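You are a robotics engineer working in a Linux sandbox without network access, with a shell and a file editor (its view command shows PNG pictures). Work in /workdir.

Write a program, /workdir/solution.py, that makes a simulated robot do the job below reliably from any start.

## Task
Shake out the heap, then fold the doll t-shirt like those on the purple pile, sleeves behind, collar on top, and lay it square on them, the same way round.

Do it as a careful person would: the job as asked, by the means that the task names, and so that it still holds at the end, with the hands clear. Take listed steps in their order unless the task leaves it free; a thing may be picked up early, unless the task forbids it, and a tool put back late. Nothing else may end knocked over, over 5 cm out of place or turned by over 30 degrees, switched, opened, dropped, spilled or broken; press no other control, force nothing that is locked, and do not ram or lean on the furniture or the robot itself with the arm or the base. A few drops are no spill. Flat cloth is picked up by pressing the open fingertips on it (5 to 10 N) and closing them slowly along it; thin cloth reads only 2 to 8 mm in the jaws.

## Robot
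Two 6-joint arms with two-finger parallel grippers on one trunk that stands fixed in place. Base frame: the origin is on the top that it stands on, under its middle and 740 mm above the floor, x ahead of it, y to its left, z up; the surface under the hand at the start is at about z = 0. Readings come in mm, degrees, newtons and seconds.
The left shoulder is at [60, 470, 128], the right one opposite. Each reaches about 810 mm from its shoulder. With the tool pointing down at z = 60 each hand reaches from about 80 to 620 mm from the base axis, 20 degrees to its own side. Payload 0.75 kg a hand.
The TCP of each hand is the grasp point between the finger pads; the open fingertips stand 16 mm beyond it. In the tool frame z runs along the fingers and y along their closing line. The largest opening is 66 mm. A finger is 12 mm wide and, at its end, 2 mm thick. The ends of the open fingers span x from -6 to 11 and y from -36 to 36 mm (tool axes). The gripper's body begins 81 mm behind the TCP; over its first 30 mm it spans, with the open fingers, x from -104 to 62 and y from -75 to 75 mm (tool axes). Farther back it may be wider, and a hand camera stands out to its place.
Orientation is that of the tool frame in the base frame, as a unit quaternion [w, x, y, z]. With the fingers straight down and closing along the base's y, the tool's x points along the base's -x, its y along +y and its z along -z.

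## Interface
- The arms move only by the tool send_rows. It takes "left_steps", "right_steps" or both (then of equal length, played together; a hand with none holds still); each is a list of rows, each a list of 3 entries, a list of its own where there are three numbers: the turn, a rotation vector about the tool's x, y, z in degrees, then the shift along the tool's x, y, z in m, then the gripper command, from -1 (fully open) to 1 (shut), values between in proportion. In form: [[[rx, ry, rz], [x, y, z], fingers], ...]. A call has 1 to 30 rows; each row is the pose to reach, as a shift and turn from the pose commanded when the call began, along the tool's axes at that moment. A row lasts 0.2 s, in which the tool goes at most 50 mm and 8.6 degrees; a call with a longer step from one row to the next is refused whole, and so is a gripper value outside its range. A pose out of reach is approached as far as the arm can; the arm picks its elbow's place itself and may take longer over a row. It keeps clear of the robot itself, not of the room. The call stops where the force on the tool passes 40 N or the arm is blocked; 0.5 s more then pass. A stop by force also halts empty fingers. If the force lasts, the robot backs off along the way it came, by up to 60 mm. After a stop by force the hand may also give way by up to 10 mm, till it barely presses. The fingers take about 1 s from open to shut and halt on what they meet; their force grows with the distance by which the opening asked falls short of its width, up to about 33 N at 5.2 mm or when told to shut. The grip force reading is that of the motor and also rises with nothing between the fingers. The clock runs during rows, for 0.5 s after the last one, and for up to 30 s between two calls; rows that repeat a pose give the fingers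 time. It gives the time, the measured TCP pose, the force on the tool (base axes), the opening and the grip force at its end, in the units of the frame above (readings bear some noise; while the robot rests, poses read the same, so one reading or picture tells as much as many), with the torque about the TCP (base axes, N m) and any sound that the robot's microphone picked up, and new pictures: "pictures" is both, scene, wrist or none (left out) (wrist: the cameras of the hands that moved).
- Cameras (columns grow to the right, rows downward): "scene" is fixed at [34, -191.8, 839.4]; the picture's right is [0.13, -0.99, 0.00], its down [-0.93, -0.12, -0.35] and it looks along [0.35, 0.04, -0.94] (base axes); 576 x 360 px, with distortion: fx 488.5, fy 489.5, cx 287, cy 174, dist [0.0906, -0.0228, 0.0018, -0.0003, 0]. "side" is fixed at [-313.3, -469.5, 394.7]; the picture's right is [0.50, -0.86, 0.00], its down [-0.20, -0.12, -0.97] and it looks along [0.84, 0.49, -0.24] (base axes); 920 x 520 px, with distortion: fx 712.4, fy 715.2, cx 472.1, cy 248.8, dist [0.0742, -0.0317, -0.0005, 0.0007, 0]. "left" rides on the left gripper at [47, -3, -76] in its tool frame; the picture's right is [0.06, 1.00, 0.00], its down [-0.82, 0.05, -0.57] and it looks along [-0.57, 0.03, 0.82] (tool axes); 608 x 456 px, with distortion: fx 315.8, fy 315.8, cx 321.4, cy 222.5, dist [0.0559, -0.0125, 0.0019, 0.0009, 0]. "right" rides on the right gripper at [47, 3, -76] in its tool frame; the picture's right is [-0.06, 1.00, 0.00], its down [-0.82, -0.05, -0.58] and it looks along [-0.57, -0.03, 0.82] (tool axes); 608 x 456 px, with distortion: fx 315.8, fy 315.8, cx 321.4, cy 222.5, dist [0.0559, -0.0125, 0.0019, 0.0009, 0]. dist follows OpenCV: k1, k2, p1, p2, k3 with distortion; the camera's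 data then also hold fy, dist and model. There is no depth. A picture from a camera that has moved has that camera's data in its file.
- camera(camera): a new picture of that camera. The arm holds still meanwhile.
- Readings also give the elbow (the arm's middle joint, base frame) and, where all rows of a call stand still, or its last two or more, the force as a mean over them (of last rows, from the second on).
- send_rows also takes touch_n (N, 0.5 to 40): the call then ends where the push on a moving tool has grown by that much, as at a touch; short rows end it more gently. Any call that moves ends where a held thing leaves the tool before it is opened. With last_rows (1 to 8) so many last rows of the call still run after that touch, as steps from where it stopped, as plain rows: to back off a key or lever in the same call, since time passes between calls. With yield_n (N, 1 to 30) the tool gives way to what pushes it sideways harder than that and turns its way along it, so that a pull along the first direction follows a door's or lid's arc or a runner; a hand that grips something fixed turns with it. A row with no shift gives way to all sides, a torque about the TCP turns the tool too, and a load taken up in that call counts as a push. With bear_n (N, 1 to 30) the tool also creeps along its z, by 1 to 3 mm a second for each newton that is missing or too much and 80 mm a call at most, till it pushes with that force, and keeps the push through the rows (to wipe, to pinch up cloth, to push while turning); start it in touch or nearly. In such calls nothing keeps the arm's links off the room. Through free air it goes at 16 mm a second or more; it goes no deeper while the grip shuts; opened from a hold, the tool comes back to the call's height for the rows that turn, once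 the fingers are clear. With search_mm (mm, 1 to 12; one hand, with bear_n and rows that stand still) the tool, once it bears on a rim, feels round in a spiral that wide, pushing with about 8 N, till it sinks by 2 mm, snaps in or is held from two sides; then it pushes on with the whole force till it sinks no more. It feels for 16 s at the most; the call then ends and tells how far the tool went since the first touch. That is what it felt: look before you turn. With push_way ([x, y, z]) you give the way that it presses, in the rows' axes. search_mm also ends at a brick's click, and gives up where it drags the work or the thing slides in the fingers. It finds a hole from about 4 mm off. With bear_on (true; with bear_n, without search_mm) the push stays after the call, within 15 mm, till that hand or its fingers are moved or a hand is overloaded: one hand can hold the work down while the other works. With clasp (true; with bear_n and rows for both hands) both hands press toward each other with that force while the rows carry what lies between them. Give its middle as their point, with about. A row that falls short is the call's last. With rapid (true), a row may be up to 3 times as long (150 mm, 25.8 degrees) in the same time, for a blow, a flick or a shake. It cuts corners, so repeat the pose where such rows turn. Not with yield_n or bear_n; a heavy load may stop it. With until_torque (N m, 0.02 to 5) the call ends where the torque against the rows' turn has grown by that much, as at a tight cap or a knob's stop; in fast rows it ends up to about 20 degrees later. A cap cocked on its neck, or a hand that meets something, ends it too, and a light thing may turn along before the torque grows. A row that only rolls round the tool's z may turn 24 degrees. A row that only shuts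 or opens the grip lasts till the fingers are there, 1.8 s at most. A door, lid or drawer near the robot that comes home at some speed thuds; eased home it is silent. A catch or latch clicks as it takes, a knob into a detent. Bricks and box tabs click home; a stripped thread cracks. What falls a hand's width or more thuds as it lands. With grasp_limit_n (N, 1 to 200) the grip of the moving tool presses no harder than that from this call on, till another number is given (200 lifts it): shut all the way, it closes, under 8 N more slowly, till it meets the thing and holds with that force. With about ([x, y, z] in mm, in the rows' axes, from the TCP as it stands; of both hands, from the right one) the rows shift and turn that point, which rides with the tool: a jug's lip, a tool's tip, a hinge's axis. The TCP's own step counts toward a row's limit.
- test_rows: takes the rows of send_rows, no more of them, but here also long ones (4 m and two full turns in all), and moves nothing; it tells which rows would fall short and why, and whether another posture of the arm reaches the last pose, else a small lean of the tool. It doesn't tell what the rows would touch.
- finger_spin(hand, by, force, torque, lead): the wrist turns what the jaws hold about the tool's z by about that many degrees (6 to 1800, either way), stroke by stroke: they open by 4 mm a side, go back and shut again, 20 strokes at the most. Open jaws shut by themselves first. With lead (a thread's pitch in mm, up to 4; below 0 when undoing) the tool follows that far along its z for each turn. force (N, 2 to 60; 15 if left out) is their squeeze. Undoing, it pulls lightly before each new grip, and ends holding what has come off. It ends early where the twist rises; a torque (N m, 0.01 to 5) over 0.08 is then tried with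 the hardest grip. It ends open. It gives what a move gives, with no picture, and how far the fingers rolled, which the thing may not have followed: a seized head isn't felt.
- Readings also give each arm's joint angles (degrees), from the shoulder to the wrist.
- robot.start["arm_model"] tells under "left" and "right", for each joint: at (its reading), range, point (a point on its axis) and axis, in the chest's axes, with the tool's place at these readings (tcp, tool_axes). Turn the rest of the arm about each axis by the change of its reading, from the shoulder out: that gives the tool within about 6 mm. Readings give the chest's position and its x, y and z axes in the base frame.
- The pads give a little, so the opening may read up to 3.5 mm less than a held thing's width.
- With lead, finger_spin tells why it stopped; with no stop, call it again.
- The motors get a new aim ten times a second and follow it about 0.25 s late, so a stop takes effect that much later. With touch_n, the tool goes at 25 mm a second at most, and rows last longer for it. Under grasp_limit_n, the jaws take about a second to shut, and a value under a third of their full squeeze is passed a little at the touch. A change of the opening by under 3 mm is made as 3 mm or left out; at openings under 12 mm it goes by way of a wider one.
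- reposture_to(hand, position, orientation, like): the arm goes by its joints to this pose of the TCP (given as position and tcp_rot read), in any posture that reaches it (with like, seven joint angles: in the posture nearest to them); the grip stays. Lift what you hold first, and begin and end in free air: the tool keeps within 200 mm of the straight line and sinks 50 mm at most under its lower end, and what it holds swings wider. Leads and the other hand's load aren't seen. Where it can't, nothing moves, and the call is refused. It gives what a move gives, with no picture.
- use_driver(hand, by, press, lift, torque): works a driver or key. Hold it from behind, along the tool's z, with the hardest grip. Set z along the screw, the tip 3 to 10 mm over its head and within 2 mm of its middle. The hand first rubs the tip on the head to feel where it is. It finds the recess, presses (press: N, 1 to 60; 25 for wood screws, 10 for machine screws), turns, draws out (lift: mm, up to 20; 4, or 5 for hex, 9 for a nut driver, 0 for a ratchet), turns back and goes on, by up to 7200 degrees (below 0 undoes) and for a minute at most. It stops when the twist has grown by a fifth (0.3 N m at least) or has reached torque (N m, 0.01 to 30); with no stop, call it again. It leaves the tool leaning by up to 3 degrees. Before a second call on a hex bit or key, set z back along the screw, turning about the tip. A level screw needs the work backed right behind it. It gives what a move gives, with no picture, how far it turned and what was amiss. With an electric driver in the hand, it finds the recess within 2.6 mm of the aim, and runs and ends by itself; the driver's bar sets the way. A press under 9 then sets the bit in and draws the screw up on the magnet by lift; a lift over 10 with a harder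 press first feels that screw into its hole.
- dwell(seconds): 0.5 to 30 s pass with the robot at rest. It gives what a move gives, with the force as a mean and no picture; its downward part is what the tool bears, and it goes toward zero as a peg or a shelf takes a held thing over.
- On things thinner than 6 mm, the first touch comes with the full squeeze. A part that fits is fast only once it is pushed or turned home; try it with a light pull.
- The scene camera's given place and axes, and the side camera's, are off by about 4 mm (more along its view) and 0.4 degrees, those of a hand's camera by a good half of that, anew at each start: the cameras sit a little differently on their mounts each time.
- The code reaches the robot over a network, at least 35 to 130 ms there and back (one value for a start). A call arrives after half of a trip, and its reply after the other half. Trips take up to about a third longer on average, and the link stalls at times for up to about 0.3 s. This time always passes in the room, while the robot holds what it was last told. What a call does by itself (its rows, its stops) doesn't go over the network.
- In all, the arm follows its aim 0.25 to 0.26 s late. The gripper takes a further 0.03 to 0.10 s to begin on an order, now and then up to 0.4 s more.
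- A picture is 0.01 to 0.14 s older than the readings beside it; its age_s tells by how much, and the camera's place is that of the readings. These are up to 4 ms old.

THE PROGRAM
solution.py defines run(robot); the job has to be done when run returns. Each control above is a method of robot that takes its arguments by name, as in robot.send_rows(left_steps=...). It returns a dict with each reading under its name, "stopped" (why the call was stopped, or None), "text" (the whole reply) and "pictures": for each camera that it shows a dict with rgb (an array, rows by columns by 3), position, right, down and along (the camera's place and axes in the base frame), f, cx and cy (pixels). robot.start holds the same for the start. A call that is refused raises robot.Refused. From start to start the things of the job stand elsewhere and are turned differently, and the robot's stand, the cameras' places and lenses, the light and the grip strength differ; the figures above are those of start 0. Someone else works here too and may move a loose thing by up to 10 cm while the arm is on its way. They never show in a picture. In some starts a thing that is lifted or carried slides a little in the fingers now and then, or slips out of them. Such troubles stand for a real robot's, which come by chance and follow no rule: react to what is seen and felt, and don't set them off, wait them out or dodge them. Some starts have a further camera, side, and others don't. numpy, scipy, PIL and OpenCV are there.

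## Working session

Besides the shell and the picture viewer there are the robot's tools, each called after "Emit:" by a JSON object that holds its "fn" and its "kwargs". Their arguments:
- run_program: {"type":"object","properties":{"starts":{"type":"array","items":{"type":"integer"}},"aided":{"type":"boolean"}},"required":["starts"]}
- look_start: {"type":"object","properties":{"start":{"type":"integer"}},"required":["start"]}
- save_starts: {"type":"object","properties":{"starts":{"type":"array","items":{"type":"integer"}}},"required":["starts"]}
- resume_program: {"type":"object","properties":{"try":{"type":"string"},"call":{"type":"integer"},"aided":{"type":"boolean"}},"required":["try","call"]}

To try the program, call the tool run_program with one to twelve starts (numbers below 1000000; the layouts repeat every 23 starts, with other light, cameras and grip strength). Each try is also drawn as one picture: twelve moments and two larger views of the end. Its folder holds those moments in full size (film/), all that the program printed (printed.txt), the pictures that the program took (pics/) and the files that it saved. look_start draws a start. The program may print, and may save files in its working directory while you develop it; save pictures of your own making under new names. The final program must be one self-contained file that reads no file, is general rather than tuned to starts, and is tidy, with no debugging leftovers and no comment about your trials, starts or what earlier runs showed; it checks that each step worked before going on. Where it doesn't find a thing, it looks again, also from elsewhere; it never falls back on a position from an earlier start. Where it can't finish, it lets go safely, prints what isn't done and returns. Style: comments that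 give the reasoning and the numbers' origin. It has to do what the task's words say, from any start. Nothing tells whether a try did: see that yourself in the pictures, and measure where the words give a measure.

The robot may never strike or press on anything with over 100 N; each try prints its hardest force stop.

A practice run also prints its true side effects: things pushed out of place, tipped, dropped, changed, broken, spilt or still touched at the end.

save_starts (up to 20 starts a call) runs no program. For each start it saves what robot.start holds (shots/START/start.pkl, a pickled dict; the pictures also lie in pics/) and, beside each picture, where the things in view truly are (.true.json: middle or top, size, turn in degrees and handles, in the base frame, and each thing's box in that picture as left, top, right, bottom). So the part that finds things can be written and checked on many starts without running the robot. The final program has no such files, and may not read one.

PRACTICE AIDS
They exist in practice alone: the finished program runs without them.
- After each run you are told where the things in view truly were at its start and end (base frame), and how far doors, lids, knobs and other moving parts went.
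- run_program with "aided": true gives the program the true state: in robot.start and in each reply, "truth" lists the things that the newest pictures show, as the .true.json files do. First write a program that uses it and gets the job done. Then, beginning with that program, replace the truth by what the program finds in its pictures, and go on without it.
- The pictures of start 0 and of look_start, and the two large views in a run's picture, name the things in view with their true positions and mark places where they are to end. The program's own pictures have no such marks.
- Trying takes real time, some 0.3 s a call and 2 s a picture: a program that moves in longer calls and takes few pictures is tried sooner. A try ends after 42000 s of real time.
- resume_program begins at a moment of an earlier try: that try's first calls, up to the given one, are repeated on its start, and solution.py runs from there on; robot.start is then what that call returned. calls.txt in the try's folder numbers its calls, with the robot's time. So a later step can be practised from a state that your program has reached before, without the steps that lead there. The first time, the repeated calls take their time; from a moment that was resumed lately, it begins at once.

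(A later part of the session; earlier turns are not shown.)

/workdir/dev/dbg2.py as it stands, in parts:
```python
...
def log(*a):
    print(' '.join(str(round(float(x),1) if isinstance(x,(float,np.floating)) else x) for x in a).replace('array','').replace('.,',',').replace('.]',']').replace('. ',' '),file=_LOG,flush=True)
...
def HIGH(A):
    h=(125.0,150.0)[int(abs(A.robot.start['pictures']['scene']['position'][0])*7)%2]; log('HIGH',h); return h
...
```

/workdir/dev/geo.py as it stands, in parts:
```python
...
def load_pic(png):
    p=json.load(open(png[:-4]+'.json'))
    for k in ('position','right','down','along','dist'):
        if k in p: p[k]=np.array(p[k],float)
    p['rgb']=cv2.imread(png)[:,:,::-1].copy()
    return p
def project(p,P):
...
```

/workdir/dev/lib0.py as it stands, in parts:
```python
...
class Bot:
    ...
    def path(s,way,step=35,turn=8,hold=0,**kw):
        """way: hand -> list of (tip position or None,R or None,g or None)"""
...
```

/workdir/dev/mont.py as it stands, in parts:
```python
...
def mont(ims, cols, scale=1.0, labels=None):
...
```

View /workdir/view/a.png

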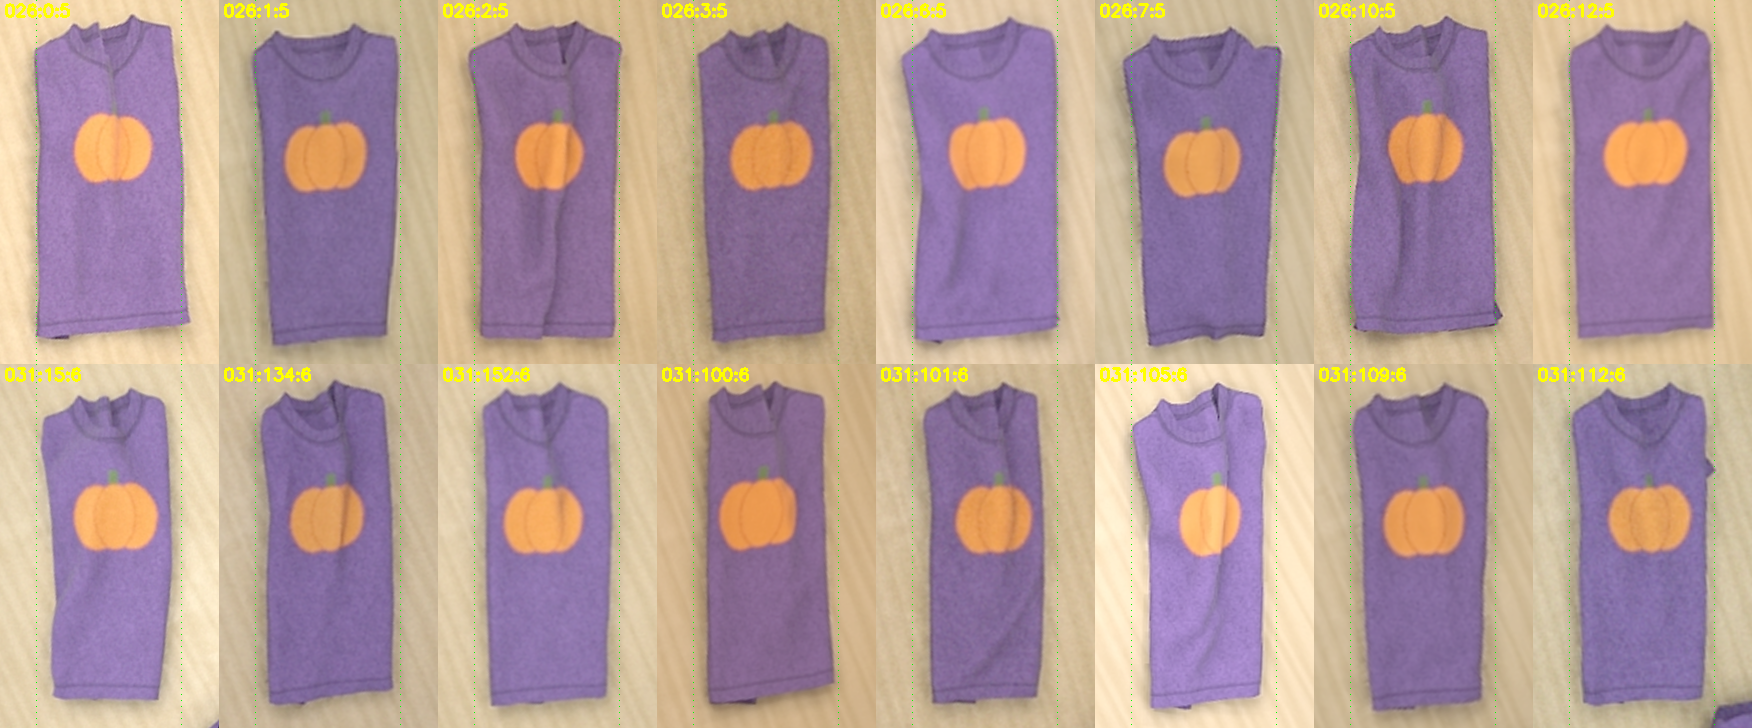

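```bash
cd /workdir && grep -n "tuck(" -B6 -A3 dev/x8.py | sed -n 8,40p | cut -c1-200; for s in 0 1 2 3 6 7 10 12; do echo "$s: $(grep -E ' from' runs/026_start$s/log.txt | sed 's/ from //; s/left/L/; s/right/R/' | tr '\n' ' ') $(grep -E '^tucked' runs/026_start$s/log.txt | grep -o 'e=\[[^]]*\]' | tr '\n' ' ')"; done; for s in 15 25 134 152 100 101 103 105 108 109 110 112; do echo "$s: $(grep -E ' from' runs/031_start$s/log.txt | sed 's/ from //; s/left/L/; s/right/R/' | tr '\n' ' ') $(grep -E '^tucked' runs/031_start$s/log.txt | grep -o 'e=\[[^]]*\]' | tr '\n' ' ')"; done | sed 's/  */ /g'; grep -h "grasp" runs/026_start0/log.txt runs/031_start100/log.txt | cut -c1-140; python3 -c "
import json,glob
for t in json.load(open(glob.glob('/workdir/shots/0/pics/*scene.true.json')[0]))['things']:
    if 'folded' in t['name']: print(t)"
```

```text
59-    depth, out = depth_map(mask), side * shirt.left
60-    spots = {'left': (-42.0, lines[0]), 'right': (18.0 - length, lines[1])}
61-    offsets = take(arms, mask, choose({hand: grasp_options(hand, depth, shirt.place([v, side * u]), shirt.angle + 90, 0.0, 40.0, 36.0, None, shirt.angle - turn)
--
144-        for attempt in range(3):
145-            view, mask = survey(arms, shirt.place([-120, 0]), 3.0, home)
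146-            shirt, length, misfit = fit_lying(view, mask, shirt)
147-            if misfit > 7: raise Halt('not flat')
148-            if length > 322 or attempt == 2: break
149-            smooth(arms, shirt, length, 24.0)
150:        tuck(arms, mask, shirt, length, -1, lines, 125.0)
151-        view, mask = survey(arms, shirt.place([-160, 0]), 5.0, home)
152-        shirt, length, misfit = fit_lying(view, mask, shirt, right=lines[1] + 6)
153:        tuck(arms, mask, shirt, length, 1, lines, 125.0)
154-        view, mask = survey(arms, shirt.place([-160, 0]), 8.0, home)
155-        shirt, length, misfit = fit_lying(view, mask, shirt, lines[1] + 6, lines[1] + 6)
156-        slide_strip(arms, shirt, RUNWAY)
0: L -46.5 -86.1 R -331.4 -74.5 L -47.9 75.5 R -329.2 76.1  e=[ 0 -2 -3] e=[-3  0  2] e=[ 4 -4  2] e=[ 2 -4  5] 
1: L -46.9 -80.9 R -333.8 -63.0 L -49.5 68.6 R -325.3 69.6  e=[ 4 -4  1] e=[-6 -3  1] e=[ 4 -5  2] e=[ 2 -1  5] 
2: L -40.2 -82.2 R -332.4 -78.0 L -43.5 80.2 R -329.8 75.1  e=[2 0 2] e=[-2 -4  1] e=[5 4 3] e=[ 1 -3  4] 
3: L -41.5 -79.8 R -320.5 -67.1 L -46.0 65.0 R -318.3 67.9  e=[ 0  2 -1] e=[-1  6  0] e=[5 0 3] e=[3 3 3] 
6: L -39.5 -84.1 R -330.7 -72.6 L -45.4 77.0 R -323.1 81.5    TEXT stopped in row 21 (R hand): the force on the tool passed its limit at 40 N (the readings areafter the stop); the commanded pose is now the measured one  e=[ 3  1 -3] e=[-4  2  0] e=[6 2 2] e=[-2  2  4] 
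7: L -42.4 -82.3 R -312.4 -65.7 L -44.5 72.9 R -322.7 66.3  e=[ 2  1 -3] e=[ 0 -5  0] e=[ 7 -2  3] e=[ 3 -8  2] 
10: L -45.9 -81.8 R -325.9 -73.1 L -49.4 77.5 R -322.9 79.8    TEXT stopped in row 21 (R hand): the force on the tool passed its limit at 45 N (the readings areafter the stop); the commanded pose is now the measured one  e=[-2 -2  0] e=[-1  5  2] e=[ 2 -5  2] e=[2 1 1] 
12: L -41.7 -84.6 R -322.8 -72.3 L -44.8 78.2 R -317.7 77.3  e=[ 2  2 -1] e=[-3  0  1] e=[ 6 -2  3] e=[1 2 4] 
15: L [-40 -85] R [-335 -66] L [-48 72] R [-333 70] e=[-1 -4 -1] e=[-3 -1 2] e=[ 3 -3 3] e=[ 3 -5 2] 
25: L [-41 -84] R [-330 -69] L [-44 77] R [-328 66] e=[ 0 -3 0] e=[-2 -3 2] e=[ 5 -2 3] e=[3 0 5] 
134: L [-39 -92] R [-330 -66] L [-44 64] R [-334 71] e=[ 7 0 -5] e=[-6 -1 0] e=[12 -2 3] e=[-1 -2 5] 
152: L [-41 -84] R [-333 -65] L [-45 68] R [-330 69] TEXT stopped in row 5 (R hand): the force on the tool passed its limit at 40 N (the readings areafter the stop); the commanded pose is now the measured one HALT a move was stopped: stopped in row 5 (R hand): the force on the tool passed its limit at 40 N (the readings areafter the stop); the commanded pose is now the measured one e=[-1 0 -6] e=[-3 -1 2] e=[ 4 -4 3] e=[ 3 -6 4] 
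100: L [-40 -91] R [-333 -64] L [-38 67] R [-329 70] e=[ 5 -1 -4] e=[-7 -1 0] e=[8 1 3] e=[ 0 -3 3] 
101: L [-45 -85] R [-336 -67] L [-42 66] R [-331 67] e=[ 3 -2 -5] e=[-2 0 2] e=[ 8 -4 3] e=[2 1 3] 
103: L [-44 -85] R [-320 -64] L [-45 68] R [-330 72] TEXT stopped in row 4 (R hand): the force on the tool passed its limit at 40 N (the readings areafter the stop); the commanded pose is now the measured one HALT a move was stopped: stopped in row 4 (R hand): the force on the tool passed its limit at 40 N (the readings areafter the stop); the commanded pose is now the measured one e=[ 0 -3 -4] e=[-4 1 0] e=[ 5 -5 3] e=[0 1 5] 
105: L [-44 -90] R [-330 -61] L [-50 67] R [-322 74] e=[ 0 -8 -1] e=[-7 4 1] e=[ 4 -8 1] e=[-2 0 1] 
108: L [-41 -84] R [-331 -64] L [-45 70] R [-326 71] e=[-3 0 -6] e=[-4 0 1] e=[ 3 -2 2] e=[ 0 -1 2] 
109: L [-39 -85] R [-331 -67] L [-43 64] R [-330 69] e=[ 0 1 -4] e=[-3 0 1] e=[6 0 2] e=[ 3 -1 2] 
110: L [-54 -81] R [-326 -70] L [-55 72] R [-323 68] e=[-3 -7 -6] e=[-1 -2 2] e=[ 1 -13 2] e=[6 1 2] 
112: L [-37 -83] R [-320 -68] L [-38 72] R [-329 70] e=[ 1 3 -5] e=[-5 1 1] e=[2 0 2] e=[0 2 5] 
 grasp left [330. -66.] -10.0 [14.8 -2.6] 28.4
 grasp right [ 498. -152.] 30.0 [-4.3 -2.5] 29.3
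 grasp left [430.2  26.4] -105.7 [-1.4 -4.8] 3.7
 grasp right [ 343.6 -249.4] 74.3 [1.4 4.8] 1.1
 grasp left [286.9  60.9] -110.0 [-3.4 -9.4] 7.6
 grasp right [ 196.1 -205.6] 70.0 [1.7 4.7] 0.2
 grasp left [447.7  -1.3] -72.0 [ 10.8 -33.3] 4.2
 grasp right [ 482.9 -109.2] 108.0 [-12.4  38. ] 6.9
 grasp [('left', ([328, -48]), -26, ([14, -7])), ('right', ([ 466, -172]), 14, ([-5, -1]))]
 grasp [('left', ([440,  49]), -104, ([-1, -5])), ('right', ([ 359, -227]), 76, ([1, 5]))]
 grasp [('left', ([296,  73]), -107, ([-1, -5])), ('right', ([ 224, -193]), 73, ([ 3, 10]))]
{'name': 'folded doll t-shirt', 'centre': [313.0, -485.0, 30.0], 'size': [163.0, 178.0, 20.0], 'yaw': -68.0, 'tilt': 0, 'foot_top_z': [20.0, 40.0], 'box': [422, 167, 540, 268]}
{'name': 'folded doll t-shirt', 'centre': [319.0, -473.0, 10.0], 'size': [163.0, 178.0, 20.0], 'yaw': -70.0, 'tilt': 0, 'foot_top_z': [-2.0, 22.0], 'box': [416, 166, 472, 267]}
```

```bash
cd /workdir && cat > dev/tail.py <<'E'
import sys,re
run=sys.argv[1]; pat=sys.argv[3]
for s in sys.argv[2].split(','):
    L=open(f'/workdir/runs/{run}_start{s}/log.txt').read().split('\n'); k=[i for i,l in enumerate(L) if re.match(pat,l)]
    print('==',s)
    if not k: continue
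    o=''
    for l in L[k[0 if len(sys.argv)<5 else int(sys.argv[4])]:]:
        if l.startswith(('LOOK',' offset')): continue
        l=re.sub(r"\{'.*",'',l); l=re.sub(r' w=6\d\.\d','',l); l=re.sub(r't=\d+\.\d \| ','',l); l=re.sub(r'\s+',' ',l).replace('[ ','[').replace(', ',',').replace('(the readings are from after the stop); the commanded pose is now the measured one','').strip()
        o+=('\n' if l.startswith(('plan','grasp','LAID','END','HALT','STACK','MID')) else '; ')+l[:330]
    print(o)
E
python3 dev/tail.py 031 15,105 'PILE' 1 | cut -c1-420; python3 dev/tail.py 031 25,152,103,108 'BROUGHT' | cut -c1-420
```

```text
== 15
; PILE [343 -399] 4.0 3.5 0.9; true rel [([-7,-1,2]),([3,6,0])]
grasp [('left',([242,-84]),-5,([15,-1])),('right',([416,-154]),25,([0,0]))]; pinch l [245 -90 5] e=[3 -5 7] w=4.3 | r [418 -148 2] e=[0 2 7] w=5.3; NEAR 14.1 [256 -67 21] [408 -154 96]; shaken l [323 130 369] e=[3 3 -11] w=4.0 | r [319 -214 373] e=[-1 3 -7] w=3.1; laid l [158 55 10] e=[7 3 -2] w=4.0 | r [486 -38 10] e=[-5 1 -2] w=3.1; fill [381 -262] [20 12] 1.0; lying [375 89] 71.0 2.0 | [289 -107] 71.0 2.2 | 66.4 2
grasp [('left',([431,17]),-114,([-4,-9])),('right',([301,-241]),66,([2,5]))]; pinch l [435 6 8] e=[2 -4 7] w=4.3 | r [301 -235 4] e=[4 1 7] w=4.7; from left [-40 -85]; from right [-335 -66]; tucked l [421 12 15] e=[-1 -4 -1] w=4.0 | r [282 -233 18] e=[-3 -1 2] w=4.3; lying [385 74] 66.7 2.1 | [224 -232] 63.7 4.1 | 62.2 345.9; widest 72.4
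grasp [('left',([295,64]),-118,([-2,-4])),('right',([172,-184]),62,([5,9]))]; pinch l [294 53 5] e=[1 -3 7] w=4.3 | r [174 -183 5] e=[3 1 7] w=4.0; from left [-48 72]; from right [-333 70]; tucked l [313 45 19] e=[3 -3 3] w=4.0 | r [189 -199 18] e=[3 -5 2] w=4.0; lying [378 58] 74.2 4.3 | [235 -242] 60.2 6.3 | 64.6 332.1; widest 69.7; slid l [583 -13 24] e=[-7 -5 7] w=30.1 | r [380 -79 4] e=[-3 0 7] w=30.1; fill [648
plan 601.1 [(2,82,4),(1,264,11)]; down r [478 -388 15] e=[0 0 4]; pushed r [358 -392 10] e=[1 -1 -1]; tilt 22.0 flip -180.0 to [260 -402] 7.1; PILE [258 -397] 19.0 3.6 0.4; true rel [([0,-9,-2]),([9,-1,-5])]; PILE; PILE; PILE; PILE
HALT the pile is not to be seen; 
== 105
; PILE [420 -453] 25.0 4.9 1.0; true rel [([8,-6,0]),([19,2,-2])]
plan 689.8 [(1,184,29),(1,162,-32)]; down r [455 -555 13] e=[-5 7 2]; pushed r [372 -353 7] e=[-3 3 -4]; tilt -5.0 flip 0.0 to [315 -304] 54.6; PILE [318 -287] 56.0 5.0 1.0; true rel [([5,-5,-3]),([8,-6,-4])]
plan 376.7 [(1,152,-30)]; down r [411 -361 15] e=[-3 4 4]; pushed r [257 -242 10] e=[-2 3 -1]; tilt 22.0 flip -180.0 to [228 -166] 25.7; PILE; PILE [249 -158] 20.0 3.4 0.9; true rel [([-13,3,4]),([-7,6,4])]
plan 1013.1 [(3,115,5),(2,41,2),(1,115,-5)]; down r [195 -42 16] e=[-2 5 5]; pushed r [254 -181 6] e=[-6 6 -5]; tilt 22.0 flip 180.0 to [303 -260] 25.7; PILE; PILE [302 -271] 21.0 2.7 1.0; true rel [([-9,10,1]),([-2,11,1])]
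plan 405.3 [(2,41,2),(1,121,0)]; down r [425 -216 16] e=[-4 6 5]; pushed r [350 -245 8] e=[-4 3 -3]; tilt 22.0 flip -180.0 to [263 -286] 23.1; PILE [247 -277] 26.0 4.7 1.0; true rel [([7,0,-3])]
plan 326.4 [(1,107,-5)]; down r [289 -383 15] e=[-1 5 4]; pushed r [235 -250 11] e=[-6 1 0]; tilt 22.0 flip 0.0 to [219 -174] 20.9; PILE; PILE [237 -169] 18.0 3.0 1.0; true rel [([-14,2,1]),([-7,4,2])]; BROUGHT 5 [11 -2 -5] 186.0
HALT the two hands cannot both reach the shirt; 
== 25
; BROUGHT 1 [9 -8 2] 146.6
grasp [('left',([455,-8]),-74,([11,-38])),('right',([480,-95]),106,([-11,38]))]; pinch l [452 -3 13] e=[-3 -8 7] w=7.0 | r [486 -101 6] e=[10 1 7] w=3.6; band -80.3 54.0 grips; HIGH 125.0
MID [-6 -1 0] 2.1; true rel [([-16,1,2]),([-2,4,0])]; dragged l [131 -94 62] e=[1 -1 -2] w=6.5 | r [173 -195 59] e=[6 -2 -5] w=3.4; PILE [222 -110] 28.0 4.3 1.0
STACK [3 6 10]
LAID
plan 626.6 [(2,58,-5),(3,308,-15)]; down r [346 -49 5] e=[4 -3 -6]; pushed r [265 -102 -1] e=[5 -3 -12]; tilt 19.0 flip -180.0 to [169 -135] 22.2; PILE [175 -127] 39.2 4.6 1.0
plan 607.1 [(2,49,-2),(3,302,-29)]; down r [285 -43 6] e=[5 -2 -5]; pushed r [221 -103 -1] e=[7 -4 -12]; tilt 22.0 flip -180.0 to [136 -158] 36.8; PILE [139 -147] 54.8 4.7 1.0
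plan 621.0 [(2,58,0),(3,292,-47)]; down r [221 -39 5] e=[5 -3 -6]; pushed r [168 -117 -1] e=[7 -2 -12]; tilt 22.0 flip -180.0 to [105 -195] 54.8; PILE [104 -187] 71.8 4.7 1.0
plan 661.0 [(2,35,-6),(3,286,-56)]; down r [150 -59 5] e=[3 -1 -6]; pushed r [137 -133 -1] e=[4 -2 -12]; tilt 22.0 flip -180.0 to [91 -220] 64.8; PILE [90 -215] 78.8 4.8 1.0
plan 685.2 [(1,41,-6),(3,331,-65)]; down r [213 -251 7] e=[5 -2 -4]; pushed r [134 -236 2] e=[5 -3 -9]; tilt 22.0 flip -180.0 to [51 -201] 72.7; PILE [61 -201] 71.7 7.2 1.0
plan 516.8 [(3,326,-64)]; down r [-56 -174 3] e=[3 -1 -8]; pushed r [260 -343 4] e=[4 -2 -7]; tilt 22.0 flip 180.0 to [275 -425] 7.0; PILE [280 -422] 13.0 5.3 1.0; true rel [([-13,-7,-8]),([-1,-7,-9])]; BROUGHT 6 [11 2 6] 249.6
END pile [269 -432] 5.0 lower [([12,2,-1])] corners [[-94,62,50],[-73,-68,61],[92,-71,56],[71,92,37]] oc [[39,32,51],[52,-1,46],[58,-4,47],[32,30,54]] neck [[95,18,35]] centre [[-4,6,53]] top 75.0; 
== 152
; BROUGHT 3 [15 -10 -4] 151.8
grasp [('left',([460,1]),-70,([13,-38])),('right',([490,-84]),110,([-13,38]))]; pinch l [459 12 6] e=[1 -3 7] w=4.4 | r [494 -90 13] e=[8 0 7] w=6.8; band -79.0 55.1 grips; HIGH 125.0
MID [-3 -3 -3] 2.0; true rel [([-11,2,-2]),([-3,6,-1])]; dragged l [146 -89 59] e=[4 2 -5] w=4.4 | r [176 -203 62] e=[4 -3 -2] w=4.4; PILE [235 -130] 11.0 3.7 1.0
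STACK [3 -5 -5]
LAID
plan 817.0 [(0,162,8),(3,386,-47)]; down r [119 -156 8] e=[2 -3 -3]; TEXT stopped in row 5 (right hand): the force on the tool passed its limit at 40 N
HALT a move was stopped: stopped in row 5 (right hand): the force on the tool passed its limit at 40 N; 
== 103
; BROUGHT 4 [9 11 8] 172.5
grasp [('left',([455,-2]),-70,([14,-37])),('right',([490,-95]),110,([-14,37]))]; pinch l [460 -1 7] e=[2 -5 7] w=4.5 | r [490 -97 22] e=[2 3 7] w=3.5; band -69.8 72.4 grips; HIGH 125.0
MID [-17 4 -5] 2.0; true rel [([-21,1,-3]),([-5,-4,-2])]; dragged l [133 -124 62] e=[4 0 -2] w=4.5 | r [175 -219 62] e=[1 1 -2] w=3.2; PILE [220 -147] 22.0 5.1 1.0
STACK [-4 -12 -6]
LAID
plan 784.4 [(0,115,11),(3,388,-55)]; down r [108 -191 9] e=[0 1 -2]; pushed r [251 -142 7] e=[-3 -3 -4]; tilt 22.0 flip 0.0 to [323 -94] 33.4; PILE [325 -77] 37.4 4.9 1.0
plan 608.5 [(3,405,-63)]; down r [241 15 8] e=[-1 1 -3]; pushed r [422 -374 0] e=[-4 2 -11]; tilt 22.0 flip 180.0 to [396 -456] -25.6; PILE [413 -476] -21.6 5.2 1.0; true rel [([3,19,2]),([7,7,1])]
plan 168.9 [(2,23,0)]; down r [538 -526 8] e=[-2 0 -3]; pushed r [481 -501 3] e=[-3 0 -8]; tilt 7.0 flip -180.0 to [393 -464] -22.0; PILE [388 -466] -12.0 5.0 1.0; true rel [([2,19,0]),([6,5,-1])]
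plan 358.6 [(0,35,-5),(2,31,-2)]; down r [268 -439 8] e=[-2 1 -3]; TEXT stopped in row 4 (right hand): the force on the tool passed its limit at 40 N
HALT a move was stopped: stopped in row 4 (right hand): the force on the tool passed its limit at 40 N; 
== 108
; BROUGHT 3 [-10 1 -4] 147.6
grasp [('left',([453,-5]),-73,([12,-38])),('right',([483,-102]),107,([-12,38]))]; pinch l [447 5 6] e=[-6 -4 7] w=5.1 | r [478 -104 15] e=[0 6 7] w=6.9; band -67.0 78.1 grips; HIGH 150.0
MID [-43 14 3] 6.6; true rel [([-48,8,-13]),([8,6,0])]; dragged l [110 -92 62] e=[-1 2 -2] w=5.0 | r [134 -209 62] e=[-2 2 -2] w=6.6; PILE [149 -156] -5.0 7.4 1.0
STACK [-58 -3 -18]
LAID
plan 740.2 [(3,136,-20),(0,294,-4)]; down r [145 -30 8] e=[-4 3 -3]; pushed r [152 -205 5] e=[-3 6 -6]; tilt 22.0 flip 180.0 to [125 -290] -25.3; PILE [178 -304] 4.7 7.0 1.0
plan 1483.3 [(2,97,-19),(0,333,-15)]; down r [310 -292 10] e=[-3 1 -1]; pushed r [175 -318 7] e=[-1 3 -4]; tilt 22.0 flip -180.0 to [81 -296] -14.5; PILE [100 -286] 8.5 6.0 0.8
plan 1132.8 [(2,29,-4),(0,256,-46),(0,97,14)]; down r [232 -263 10] e=[-2 3 -1]; pushed r [167 -279 5] e=[-2 3 -6]; tilt 22.0 flip -180.0 to [71 -289] 4.1; PILE [75 -292] 12.1 4.8 0.7
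plan 1280.2 [(0,358,-44),(3,82,4)]; STRAIN right 27.6 [150 -391 223] 7.3 [-6 -30]; down r [-48 -314 11] e=[-4 3 0]; TEXT right hand out of reach,approached as far as the arm can: row 5 (row 5: the arm would meet the robot's body; short by 13.0 mm and 2.0 degrees)
HALT a move was stopped: out of reach; STRAIN right 3.8 [151 -355 128] 4.9 [-4 -24]; 
```

```bash
cd /workdir && for s in 25 134 152 103 108 112 109; do echo $s $(ls runs/031_start$s/pics/*_side.png 2>/dev/null | xargs -n1 basename 2>/dev/null| cut -c1-3); grep -h -E "^END|^LAID" runs/031_start$s/log.txt | cut -c1-250; done; python3 - <<'E'
import sys,glob; sys.path.insert(0,'/workdir/dev')
from geo import *; from mont import mont
ims=[];lab=[]
for s in (25,134,152,103,108,112):
    fs=sorted(glob.glob(f'/workdir/runs/031_start{s}/pics/*_side.png'))[2:6]
    for f in fs:
        p=load_pic(f); c=project(p,np.array([290.,-110,60])).astype(int); im=cv2.copyMakeBorder(p['rgb'][:,:,::-1],300,300,300,300,0)[c[1]+300-140:c[1]+300+120,c[0]+300-200:c[0]+300+200]
        ims.append((255*(im/255.)**.7).astype(np.uint8)); lab.append(f'{s}:'+f[-12:-9])
print(len(ims)); cv2.imwrite('/workdir/view/a.png',mont(ims,4,1,lab))
E
```

```text
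25 000 076 094 096 099 104 148
LAID {'name': 'purple doll t-shirt', 'centre': [205.0, -114.0, 53.0], 'corners': [[102.0, -93.0, 52.0], [166.0, -207.0, 62.0], [321.0, -153.0, 56.0], [237.0, -4.0, 35.0]], 'top_z': 75.0, 'own_corners': [[237.0, -76.0, 52.0], [260.0, -101.0, 46.0], [2
END pile [ 269 -432] 5.0 lower [([12,  2, -1])] corners [[-94, 62, 50], [-73, -68, 61], [92, -71, 56], [71, 92, 37]] oc [[39, 32, 51], [52, -1, 46], [58, -4, 47], [32, 30, 54]] neck [[95, 18, 35]] centre [[-4, 6, 53]] top 75.0 {'lies_open': 0.31}
134 000 060 087 089 092 096 114
LAID {'name': 'purple doll t-shirt', 'centre': [194.0, -150.0, 52.0], 'corners': [[107.0, -94.0, 52.0], [128.0, -233.0, 59.0], [294.0, -218.0, 42.0], [283.0, -69.0, 46.0]], 'top_z': 70.0, 'own_corners': [[250.0, -75.0, 46.0], [246.0, -183.0, 52.0], [
END pile [ 434 -462] 25.0 lower [([20,  3,  1])] corners [[-76, 60, 52], [-89, -80, 59], [75, -108, 40], [103, 40, 45]] oc [[68, 42, 46], [38, -61, 51], [65, -21, 41], [28, -48, 56]] neck [[95, -5, 37]] centre [[-4, -17, 52]] top 70.0 {'lies_open': 0
152 000 060 094 096 099 103
LAID {'name': 'purple doll t-shirt', 'centre': [230.0, -136.0, 55.0], 'corners': [[154.0, -76.0, 47.0], [166.0, -218.0, 57.0], [319.0, -197.0, 57.0], [303.0, -49.0, 53.0]], 'top_z': 76.0, 'own_corners': [[323.0, -93.0, 38.0], [289.0, -182.0, 50.0], [
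103 000 062 100 102 105 109
LAID {'name': 'purple doll t-shirt', 'centre': [216.0, -157.0, 53.0], 'corners': [[122.0, -112.0, 59.0], [180.0, -249.0, 44.0], [325.0, -196.0, 53.0], [262.0, -50.0, 54.0]], 'top_z': 76.0, 'own_corners': [[261.0, -93.0, 54.0], [292.0, -194.0, 41.0], 
108 000 059 090 092 095 100
LAID {'name': 'purple doll t-shirt', 'centre': [193.0, -147.0, 52.0], 'corners': [[102.0, -90.0, 59.0], [122.0, -228.0, 47.0], [301.0, -210.0, 62.0], [244.0, -44.0, 28.0]], 'top_z': 73.0, 'own_corners': [[247.0, -82.0, 40.0], [241.0, -227.0, 44.0], [
112 000 058 096 098 101 106 122
LAID {'name': 'purple doll t-shirt', 'centre': [215.0, -142.0, 52.0], 'corners': [[118.0, -90.0, 56.0], [145.0, -213.0, 56.0], [303.0, -218.0, 47.0], [251.0, -30.0, 47.0]], 'top_z': 75.0, 'own_corners': [[279.0, -82.0, 49.0], [286.0, -184.0, 48.0], [
END pile [ 373 -377] -26.0 lower [([ 3, -9,  1])] corners [[-86, -68, 57], [70, -103, 47], [56, 91, 48], [-87, 60, 55]] oc [[73, 36, 48], [58, -67, 48], [78, -52, 46], [44, 7, 46]] neck [[86, -5, 42]] centre [[-2, -11, 52]] top 75.0 {'lies_open': 0.3
109 000 058
24
```

View /workdir/view/a.png

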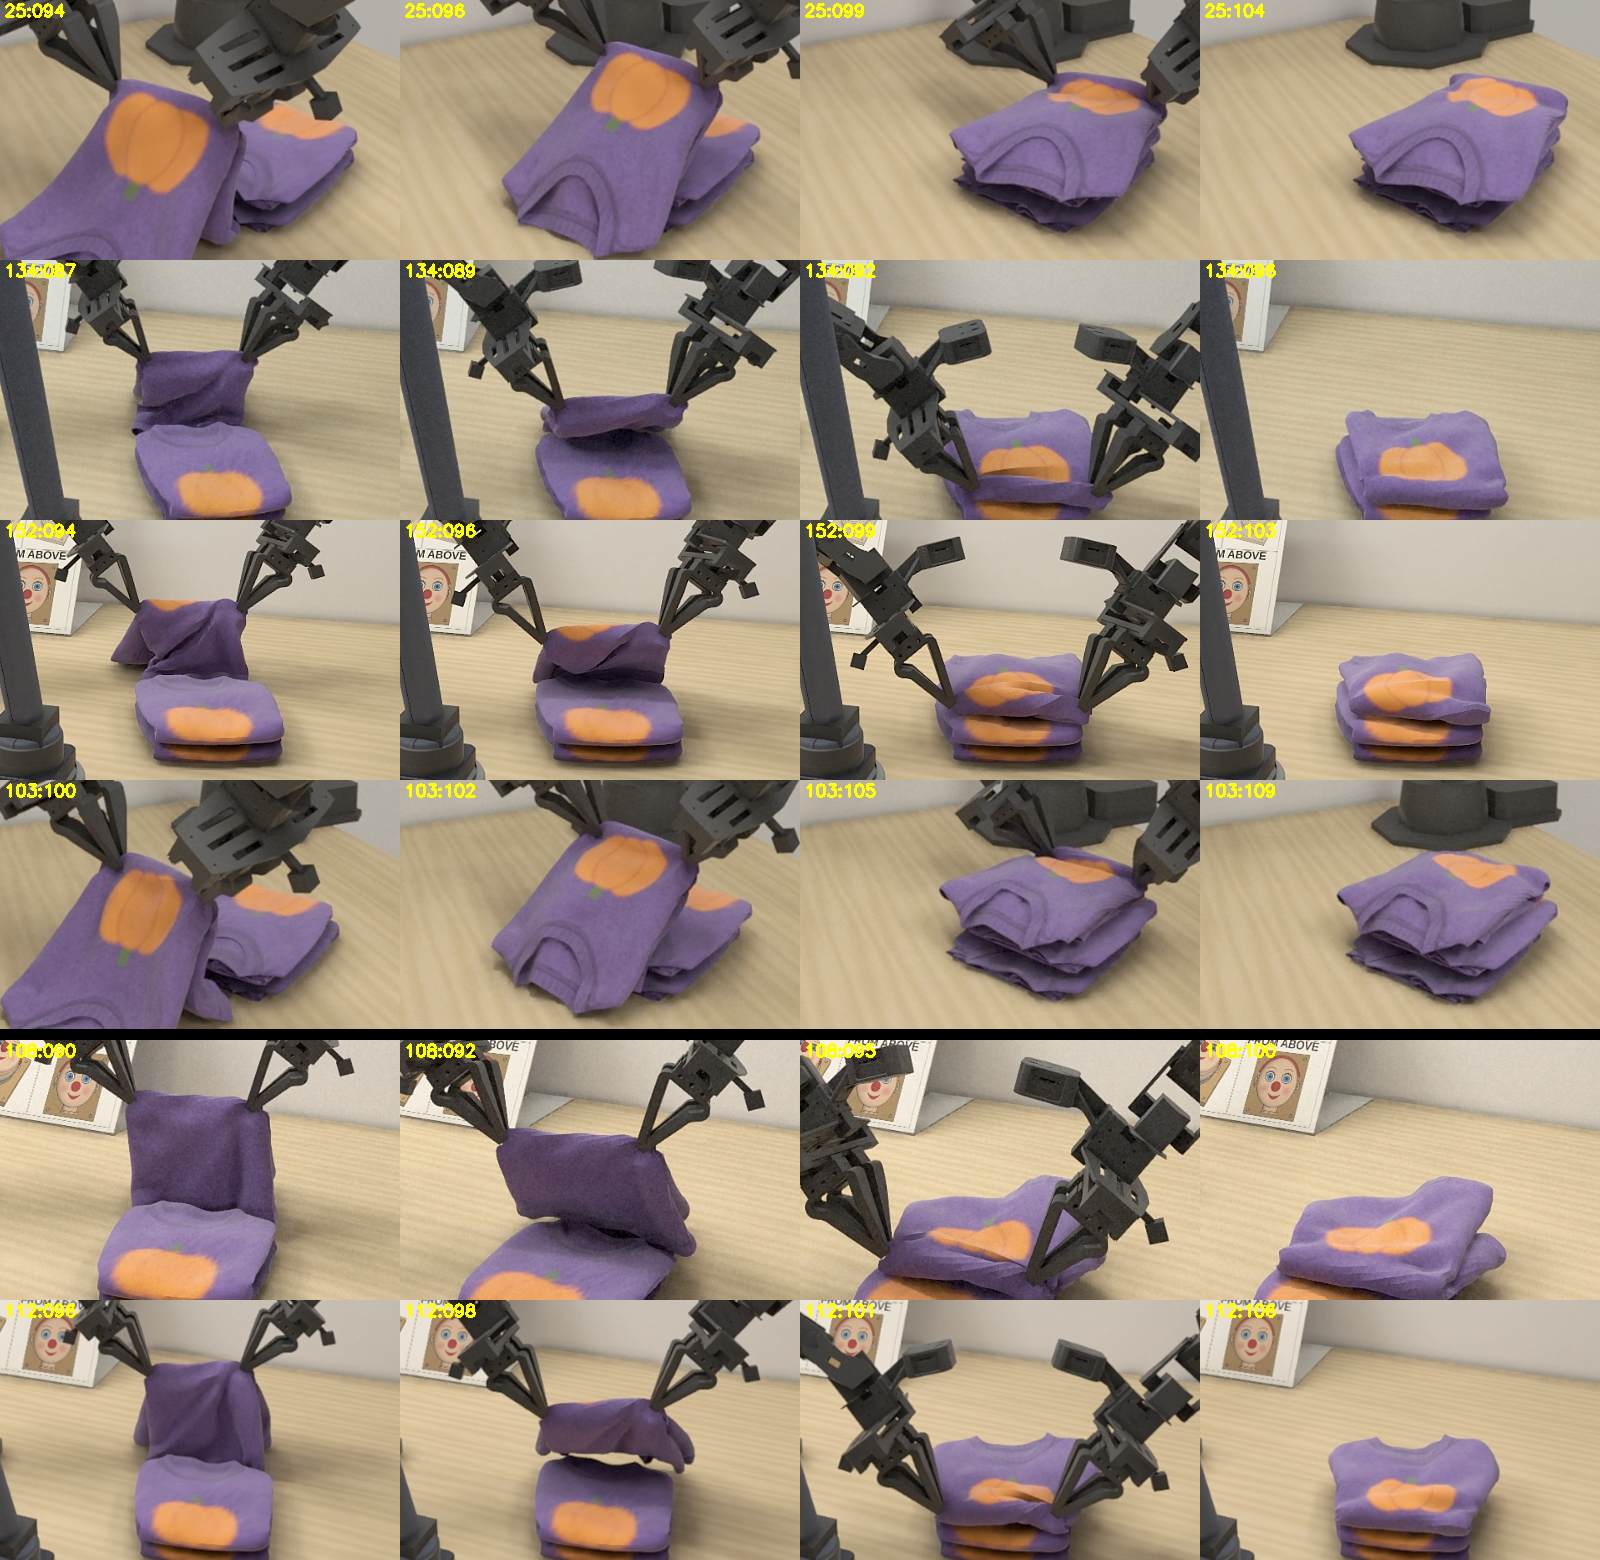

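```bash
cd /workdir
ls runs/031_start15/pics/ | grep png | tail -7; grep -h "^pinch" runs/026_start{0,1,2,3,6,7,10,12}/log.txt runs/031_start{134,112}/log.txt | grep -E "t=1[0-9][0-9]" | cut -c1-100; python3 - <<'E'
import sys,glob; sys.path.insert(0,'/workdir/dev')
from geo import *; from mont import mont
fs=sorted(glob.glob('/workdir/runs/031_start15/pics/*_right.png'))[-4:]
for s in (109,134): fs+=[sorted(glob.glob(f'/workdir/runs/031_start{s}/pics/*_left.png'))[-1]]; n=int(fs[-1][-12:-9]); fs+=[f'/workdir/runs/031_start{s}/pics/{n+1:03d}_right.png']
cv2.imwrite('/workdir/view/a.png',mont([cv2.imread(f) for f in fs],4,.7,[f[23:] for f in fs]))
E
```

```text
074_scene.png
076_right.png
083_scene.png
085_right.png
087_right.png
089_right.png
092_right.png
pinch t=141.3 | l [443   5   4] e=[-3 -7  7] w=3.7 j=[ 34  30 -53][-31  31  51] | r [ 485 -113   13]
pinch t=130.5 | l [464 -12   9] e=[ 1 -9  7] w=7.7 j=[ 39  26 -56][-38  27  55] | r [ 504 -116    2]
pinch t=136.5 | r [ 503 -109    2] e=[3 2 7] w=2.6 j=[  44   69 -102][  43   69 -102]
pinch t=126.3 | l [455   3  10] e=[0 0 7] w=5.4 j=[ 29  32 -48][-29  33  48] | r [ 492 -112    7] e=
pinch t=135.2 | l [450   3   1] e=[ 3 -1  7] w=2.0 j=[ 43  26 -63][-44  26  64] | r [477 -89   1] e=
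pinch t=135.6 | l [461   1   5] e=[ 2 -5  7] w=4.8 j=[ 34  30 -54][-32  32  53] | r [490 -99  14] e=
pinch t=128.4 | l [455   8   5] e=[ 1 -4  7] w=3.5 j=[ 43  27 -64][-44  28  65] | r [ 491 -101    8]
pinch t=126.4 | l [463  12   4] e=[ 0 -2  7] w=5.0 j=[ 35  34 -58][-33  35  57] | r [488 -89  21] e=
pinch t=128.5 | l [443  -5  11] e=[-1 -4  7] w=6.8 j=[ 40  25 -58][-40  26  58] | r [ 482 -108   -2]
pinch t=167.0 | l [461  -3  14] e=[7 0 7] w=7.1 | r [ 478 -106   14] e=[2 2 7] w=6.8
pinch t=167.4 | l [448   3   6] e=[-5 -5  7] w=4.5 | r [483 -96   7] e=[6 6 7] w=6.2
```

View /workdir/view/a.png

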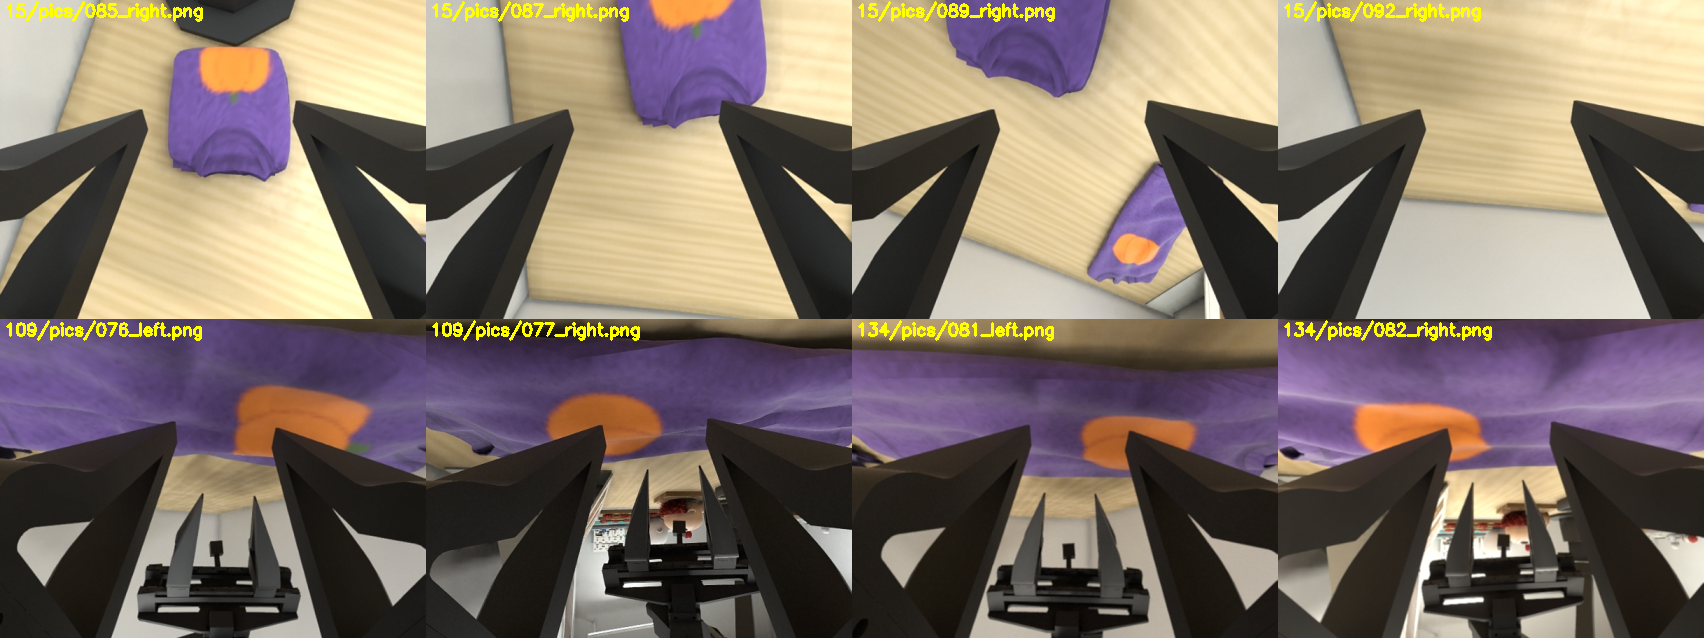

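```bash
cd /workdir && python3 - <<'E'
import sys,glob,re,json; sys.path.insert(0,'/workdir/dev')
from geo import *
np.set_printoptions(precision=2,suppress=True,linewidth=200)
# colour clusters over many pictures: print pixels = strongest R/B inside purple surroundings
rows=[]
fs=sorted(glob.glob('runs/031_start*/pics/*_right.png'))+sorted(glob.glob('runs/031_start*/pics/*_scene.png'))[::4]+sorted(glob.glob('runs/027_start*/pics/*_right.png'))
for f in fs:
    im=cv2.GaussianBlur(cv2.imread(f)[:,:,::-1].astype(np.float32),(0,0),1); t=np.log(im+4); b=t[...,2]-t[...,1]; r=t[...,0]-t[...,1]
    pr=cv2.erode(((r-b>0.85)&(im[...,0]>110)).astype(np.uint8),np.ones((5,5)))>0; wd=(b<-0.12)&(r-b<0.8)&(im[...,1]>64); wd=cv2.erode(wd.astype(np.uint8),np.ones((7,7)))>0
    if pr.sum()>300 and wd.sum()>3000: rows.append([np.median(b[pr]),np.median(r[pr]),np.median((r-b)[pr]),np.percentile(b[wd],1),np.percentile(r[wd],99),np.percentile((r-b)[wd],99)])
R=np.array(rows); print(len(R),'print b,r,r-b | wood b1,r99,(r-b)99'); print(R.min(0),R.max(0),sep='\n')
D=[]
for f in glob.glob('runs/031_start*/log.txt'):
    L=open(f).read().split('\n')
    for a,b in zip(L,L[1:]):
        if a.startswith('STACK'): break
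        if a.startswith('PILE [') and 'true rel' in b:
            p=[float(x) for x in re.findall(r'-?\d+\.?\d*',a)]; q=[float(x) for x in re.findall(r'-?\d+\.?\d*',b)]
            if len(q)==6 and p[4]>0.65: D.append(p[:4]+q)
D=np.array(D)
for name,m in (('stage',D[:,1]>-200),('mid',(D[:,1]<=-200)&(D[:,1]>-360)),('home',D[:,1]<=-360)): print(name,m.sum(),D[m,3:].mean(0),D[m,4:].std(0))
for t in json.load(open(glob.glob('/workdir/shots/101/pics/*scene.true.json')[0]))['things']:
    if t['name'] in('leaflet','scrap tray'): print(t)
E
```

```text
126 print b,r,r-b | wood b1,r99,(r-b)99
[-0.95  0.35  0.89 -0.44  0.11  0.39]
[-0.13  0.93  1.6  -0.27  0.35  0.71]
stage 2 [  3.2 -13.5   2.5   2.5  -7.    5.    3. ] [0.5 0.5 1.5 0.  1.  1. ]
mid 6 [ 3.58 -1.17  1.17 -0.5   5.33 -3.   -1.33] [5.84 4.95 1.26 4.96 8.02 1.6 ]
home 28 [ 3.77 -0.71 -4.46  0.07  8.25 -1.11 -2.57] [6.93 6.77 1.25 7.38 7.09 1.29]
{'name': 'leaflet', 'centre': [589.0, 335.0, 133.0], 'size': [420.0, 193.0, 265.0], 'yaw': -90.0, 'tilt': 0, 'foot_top_z': [0.0, 265.0], 'box': [60, -16, 270, 99]}
{'name': 'scrap tray', 'centre': [235.0, 200.0, 11.0], 'size': [85.0, 70.0, 22.0], 'yaw': -86.0, 'tilt': 0, 'foot_top_z': [0.0, 22.0], 'box': [156, 176, 203, 214]}
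```

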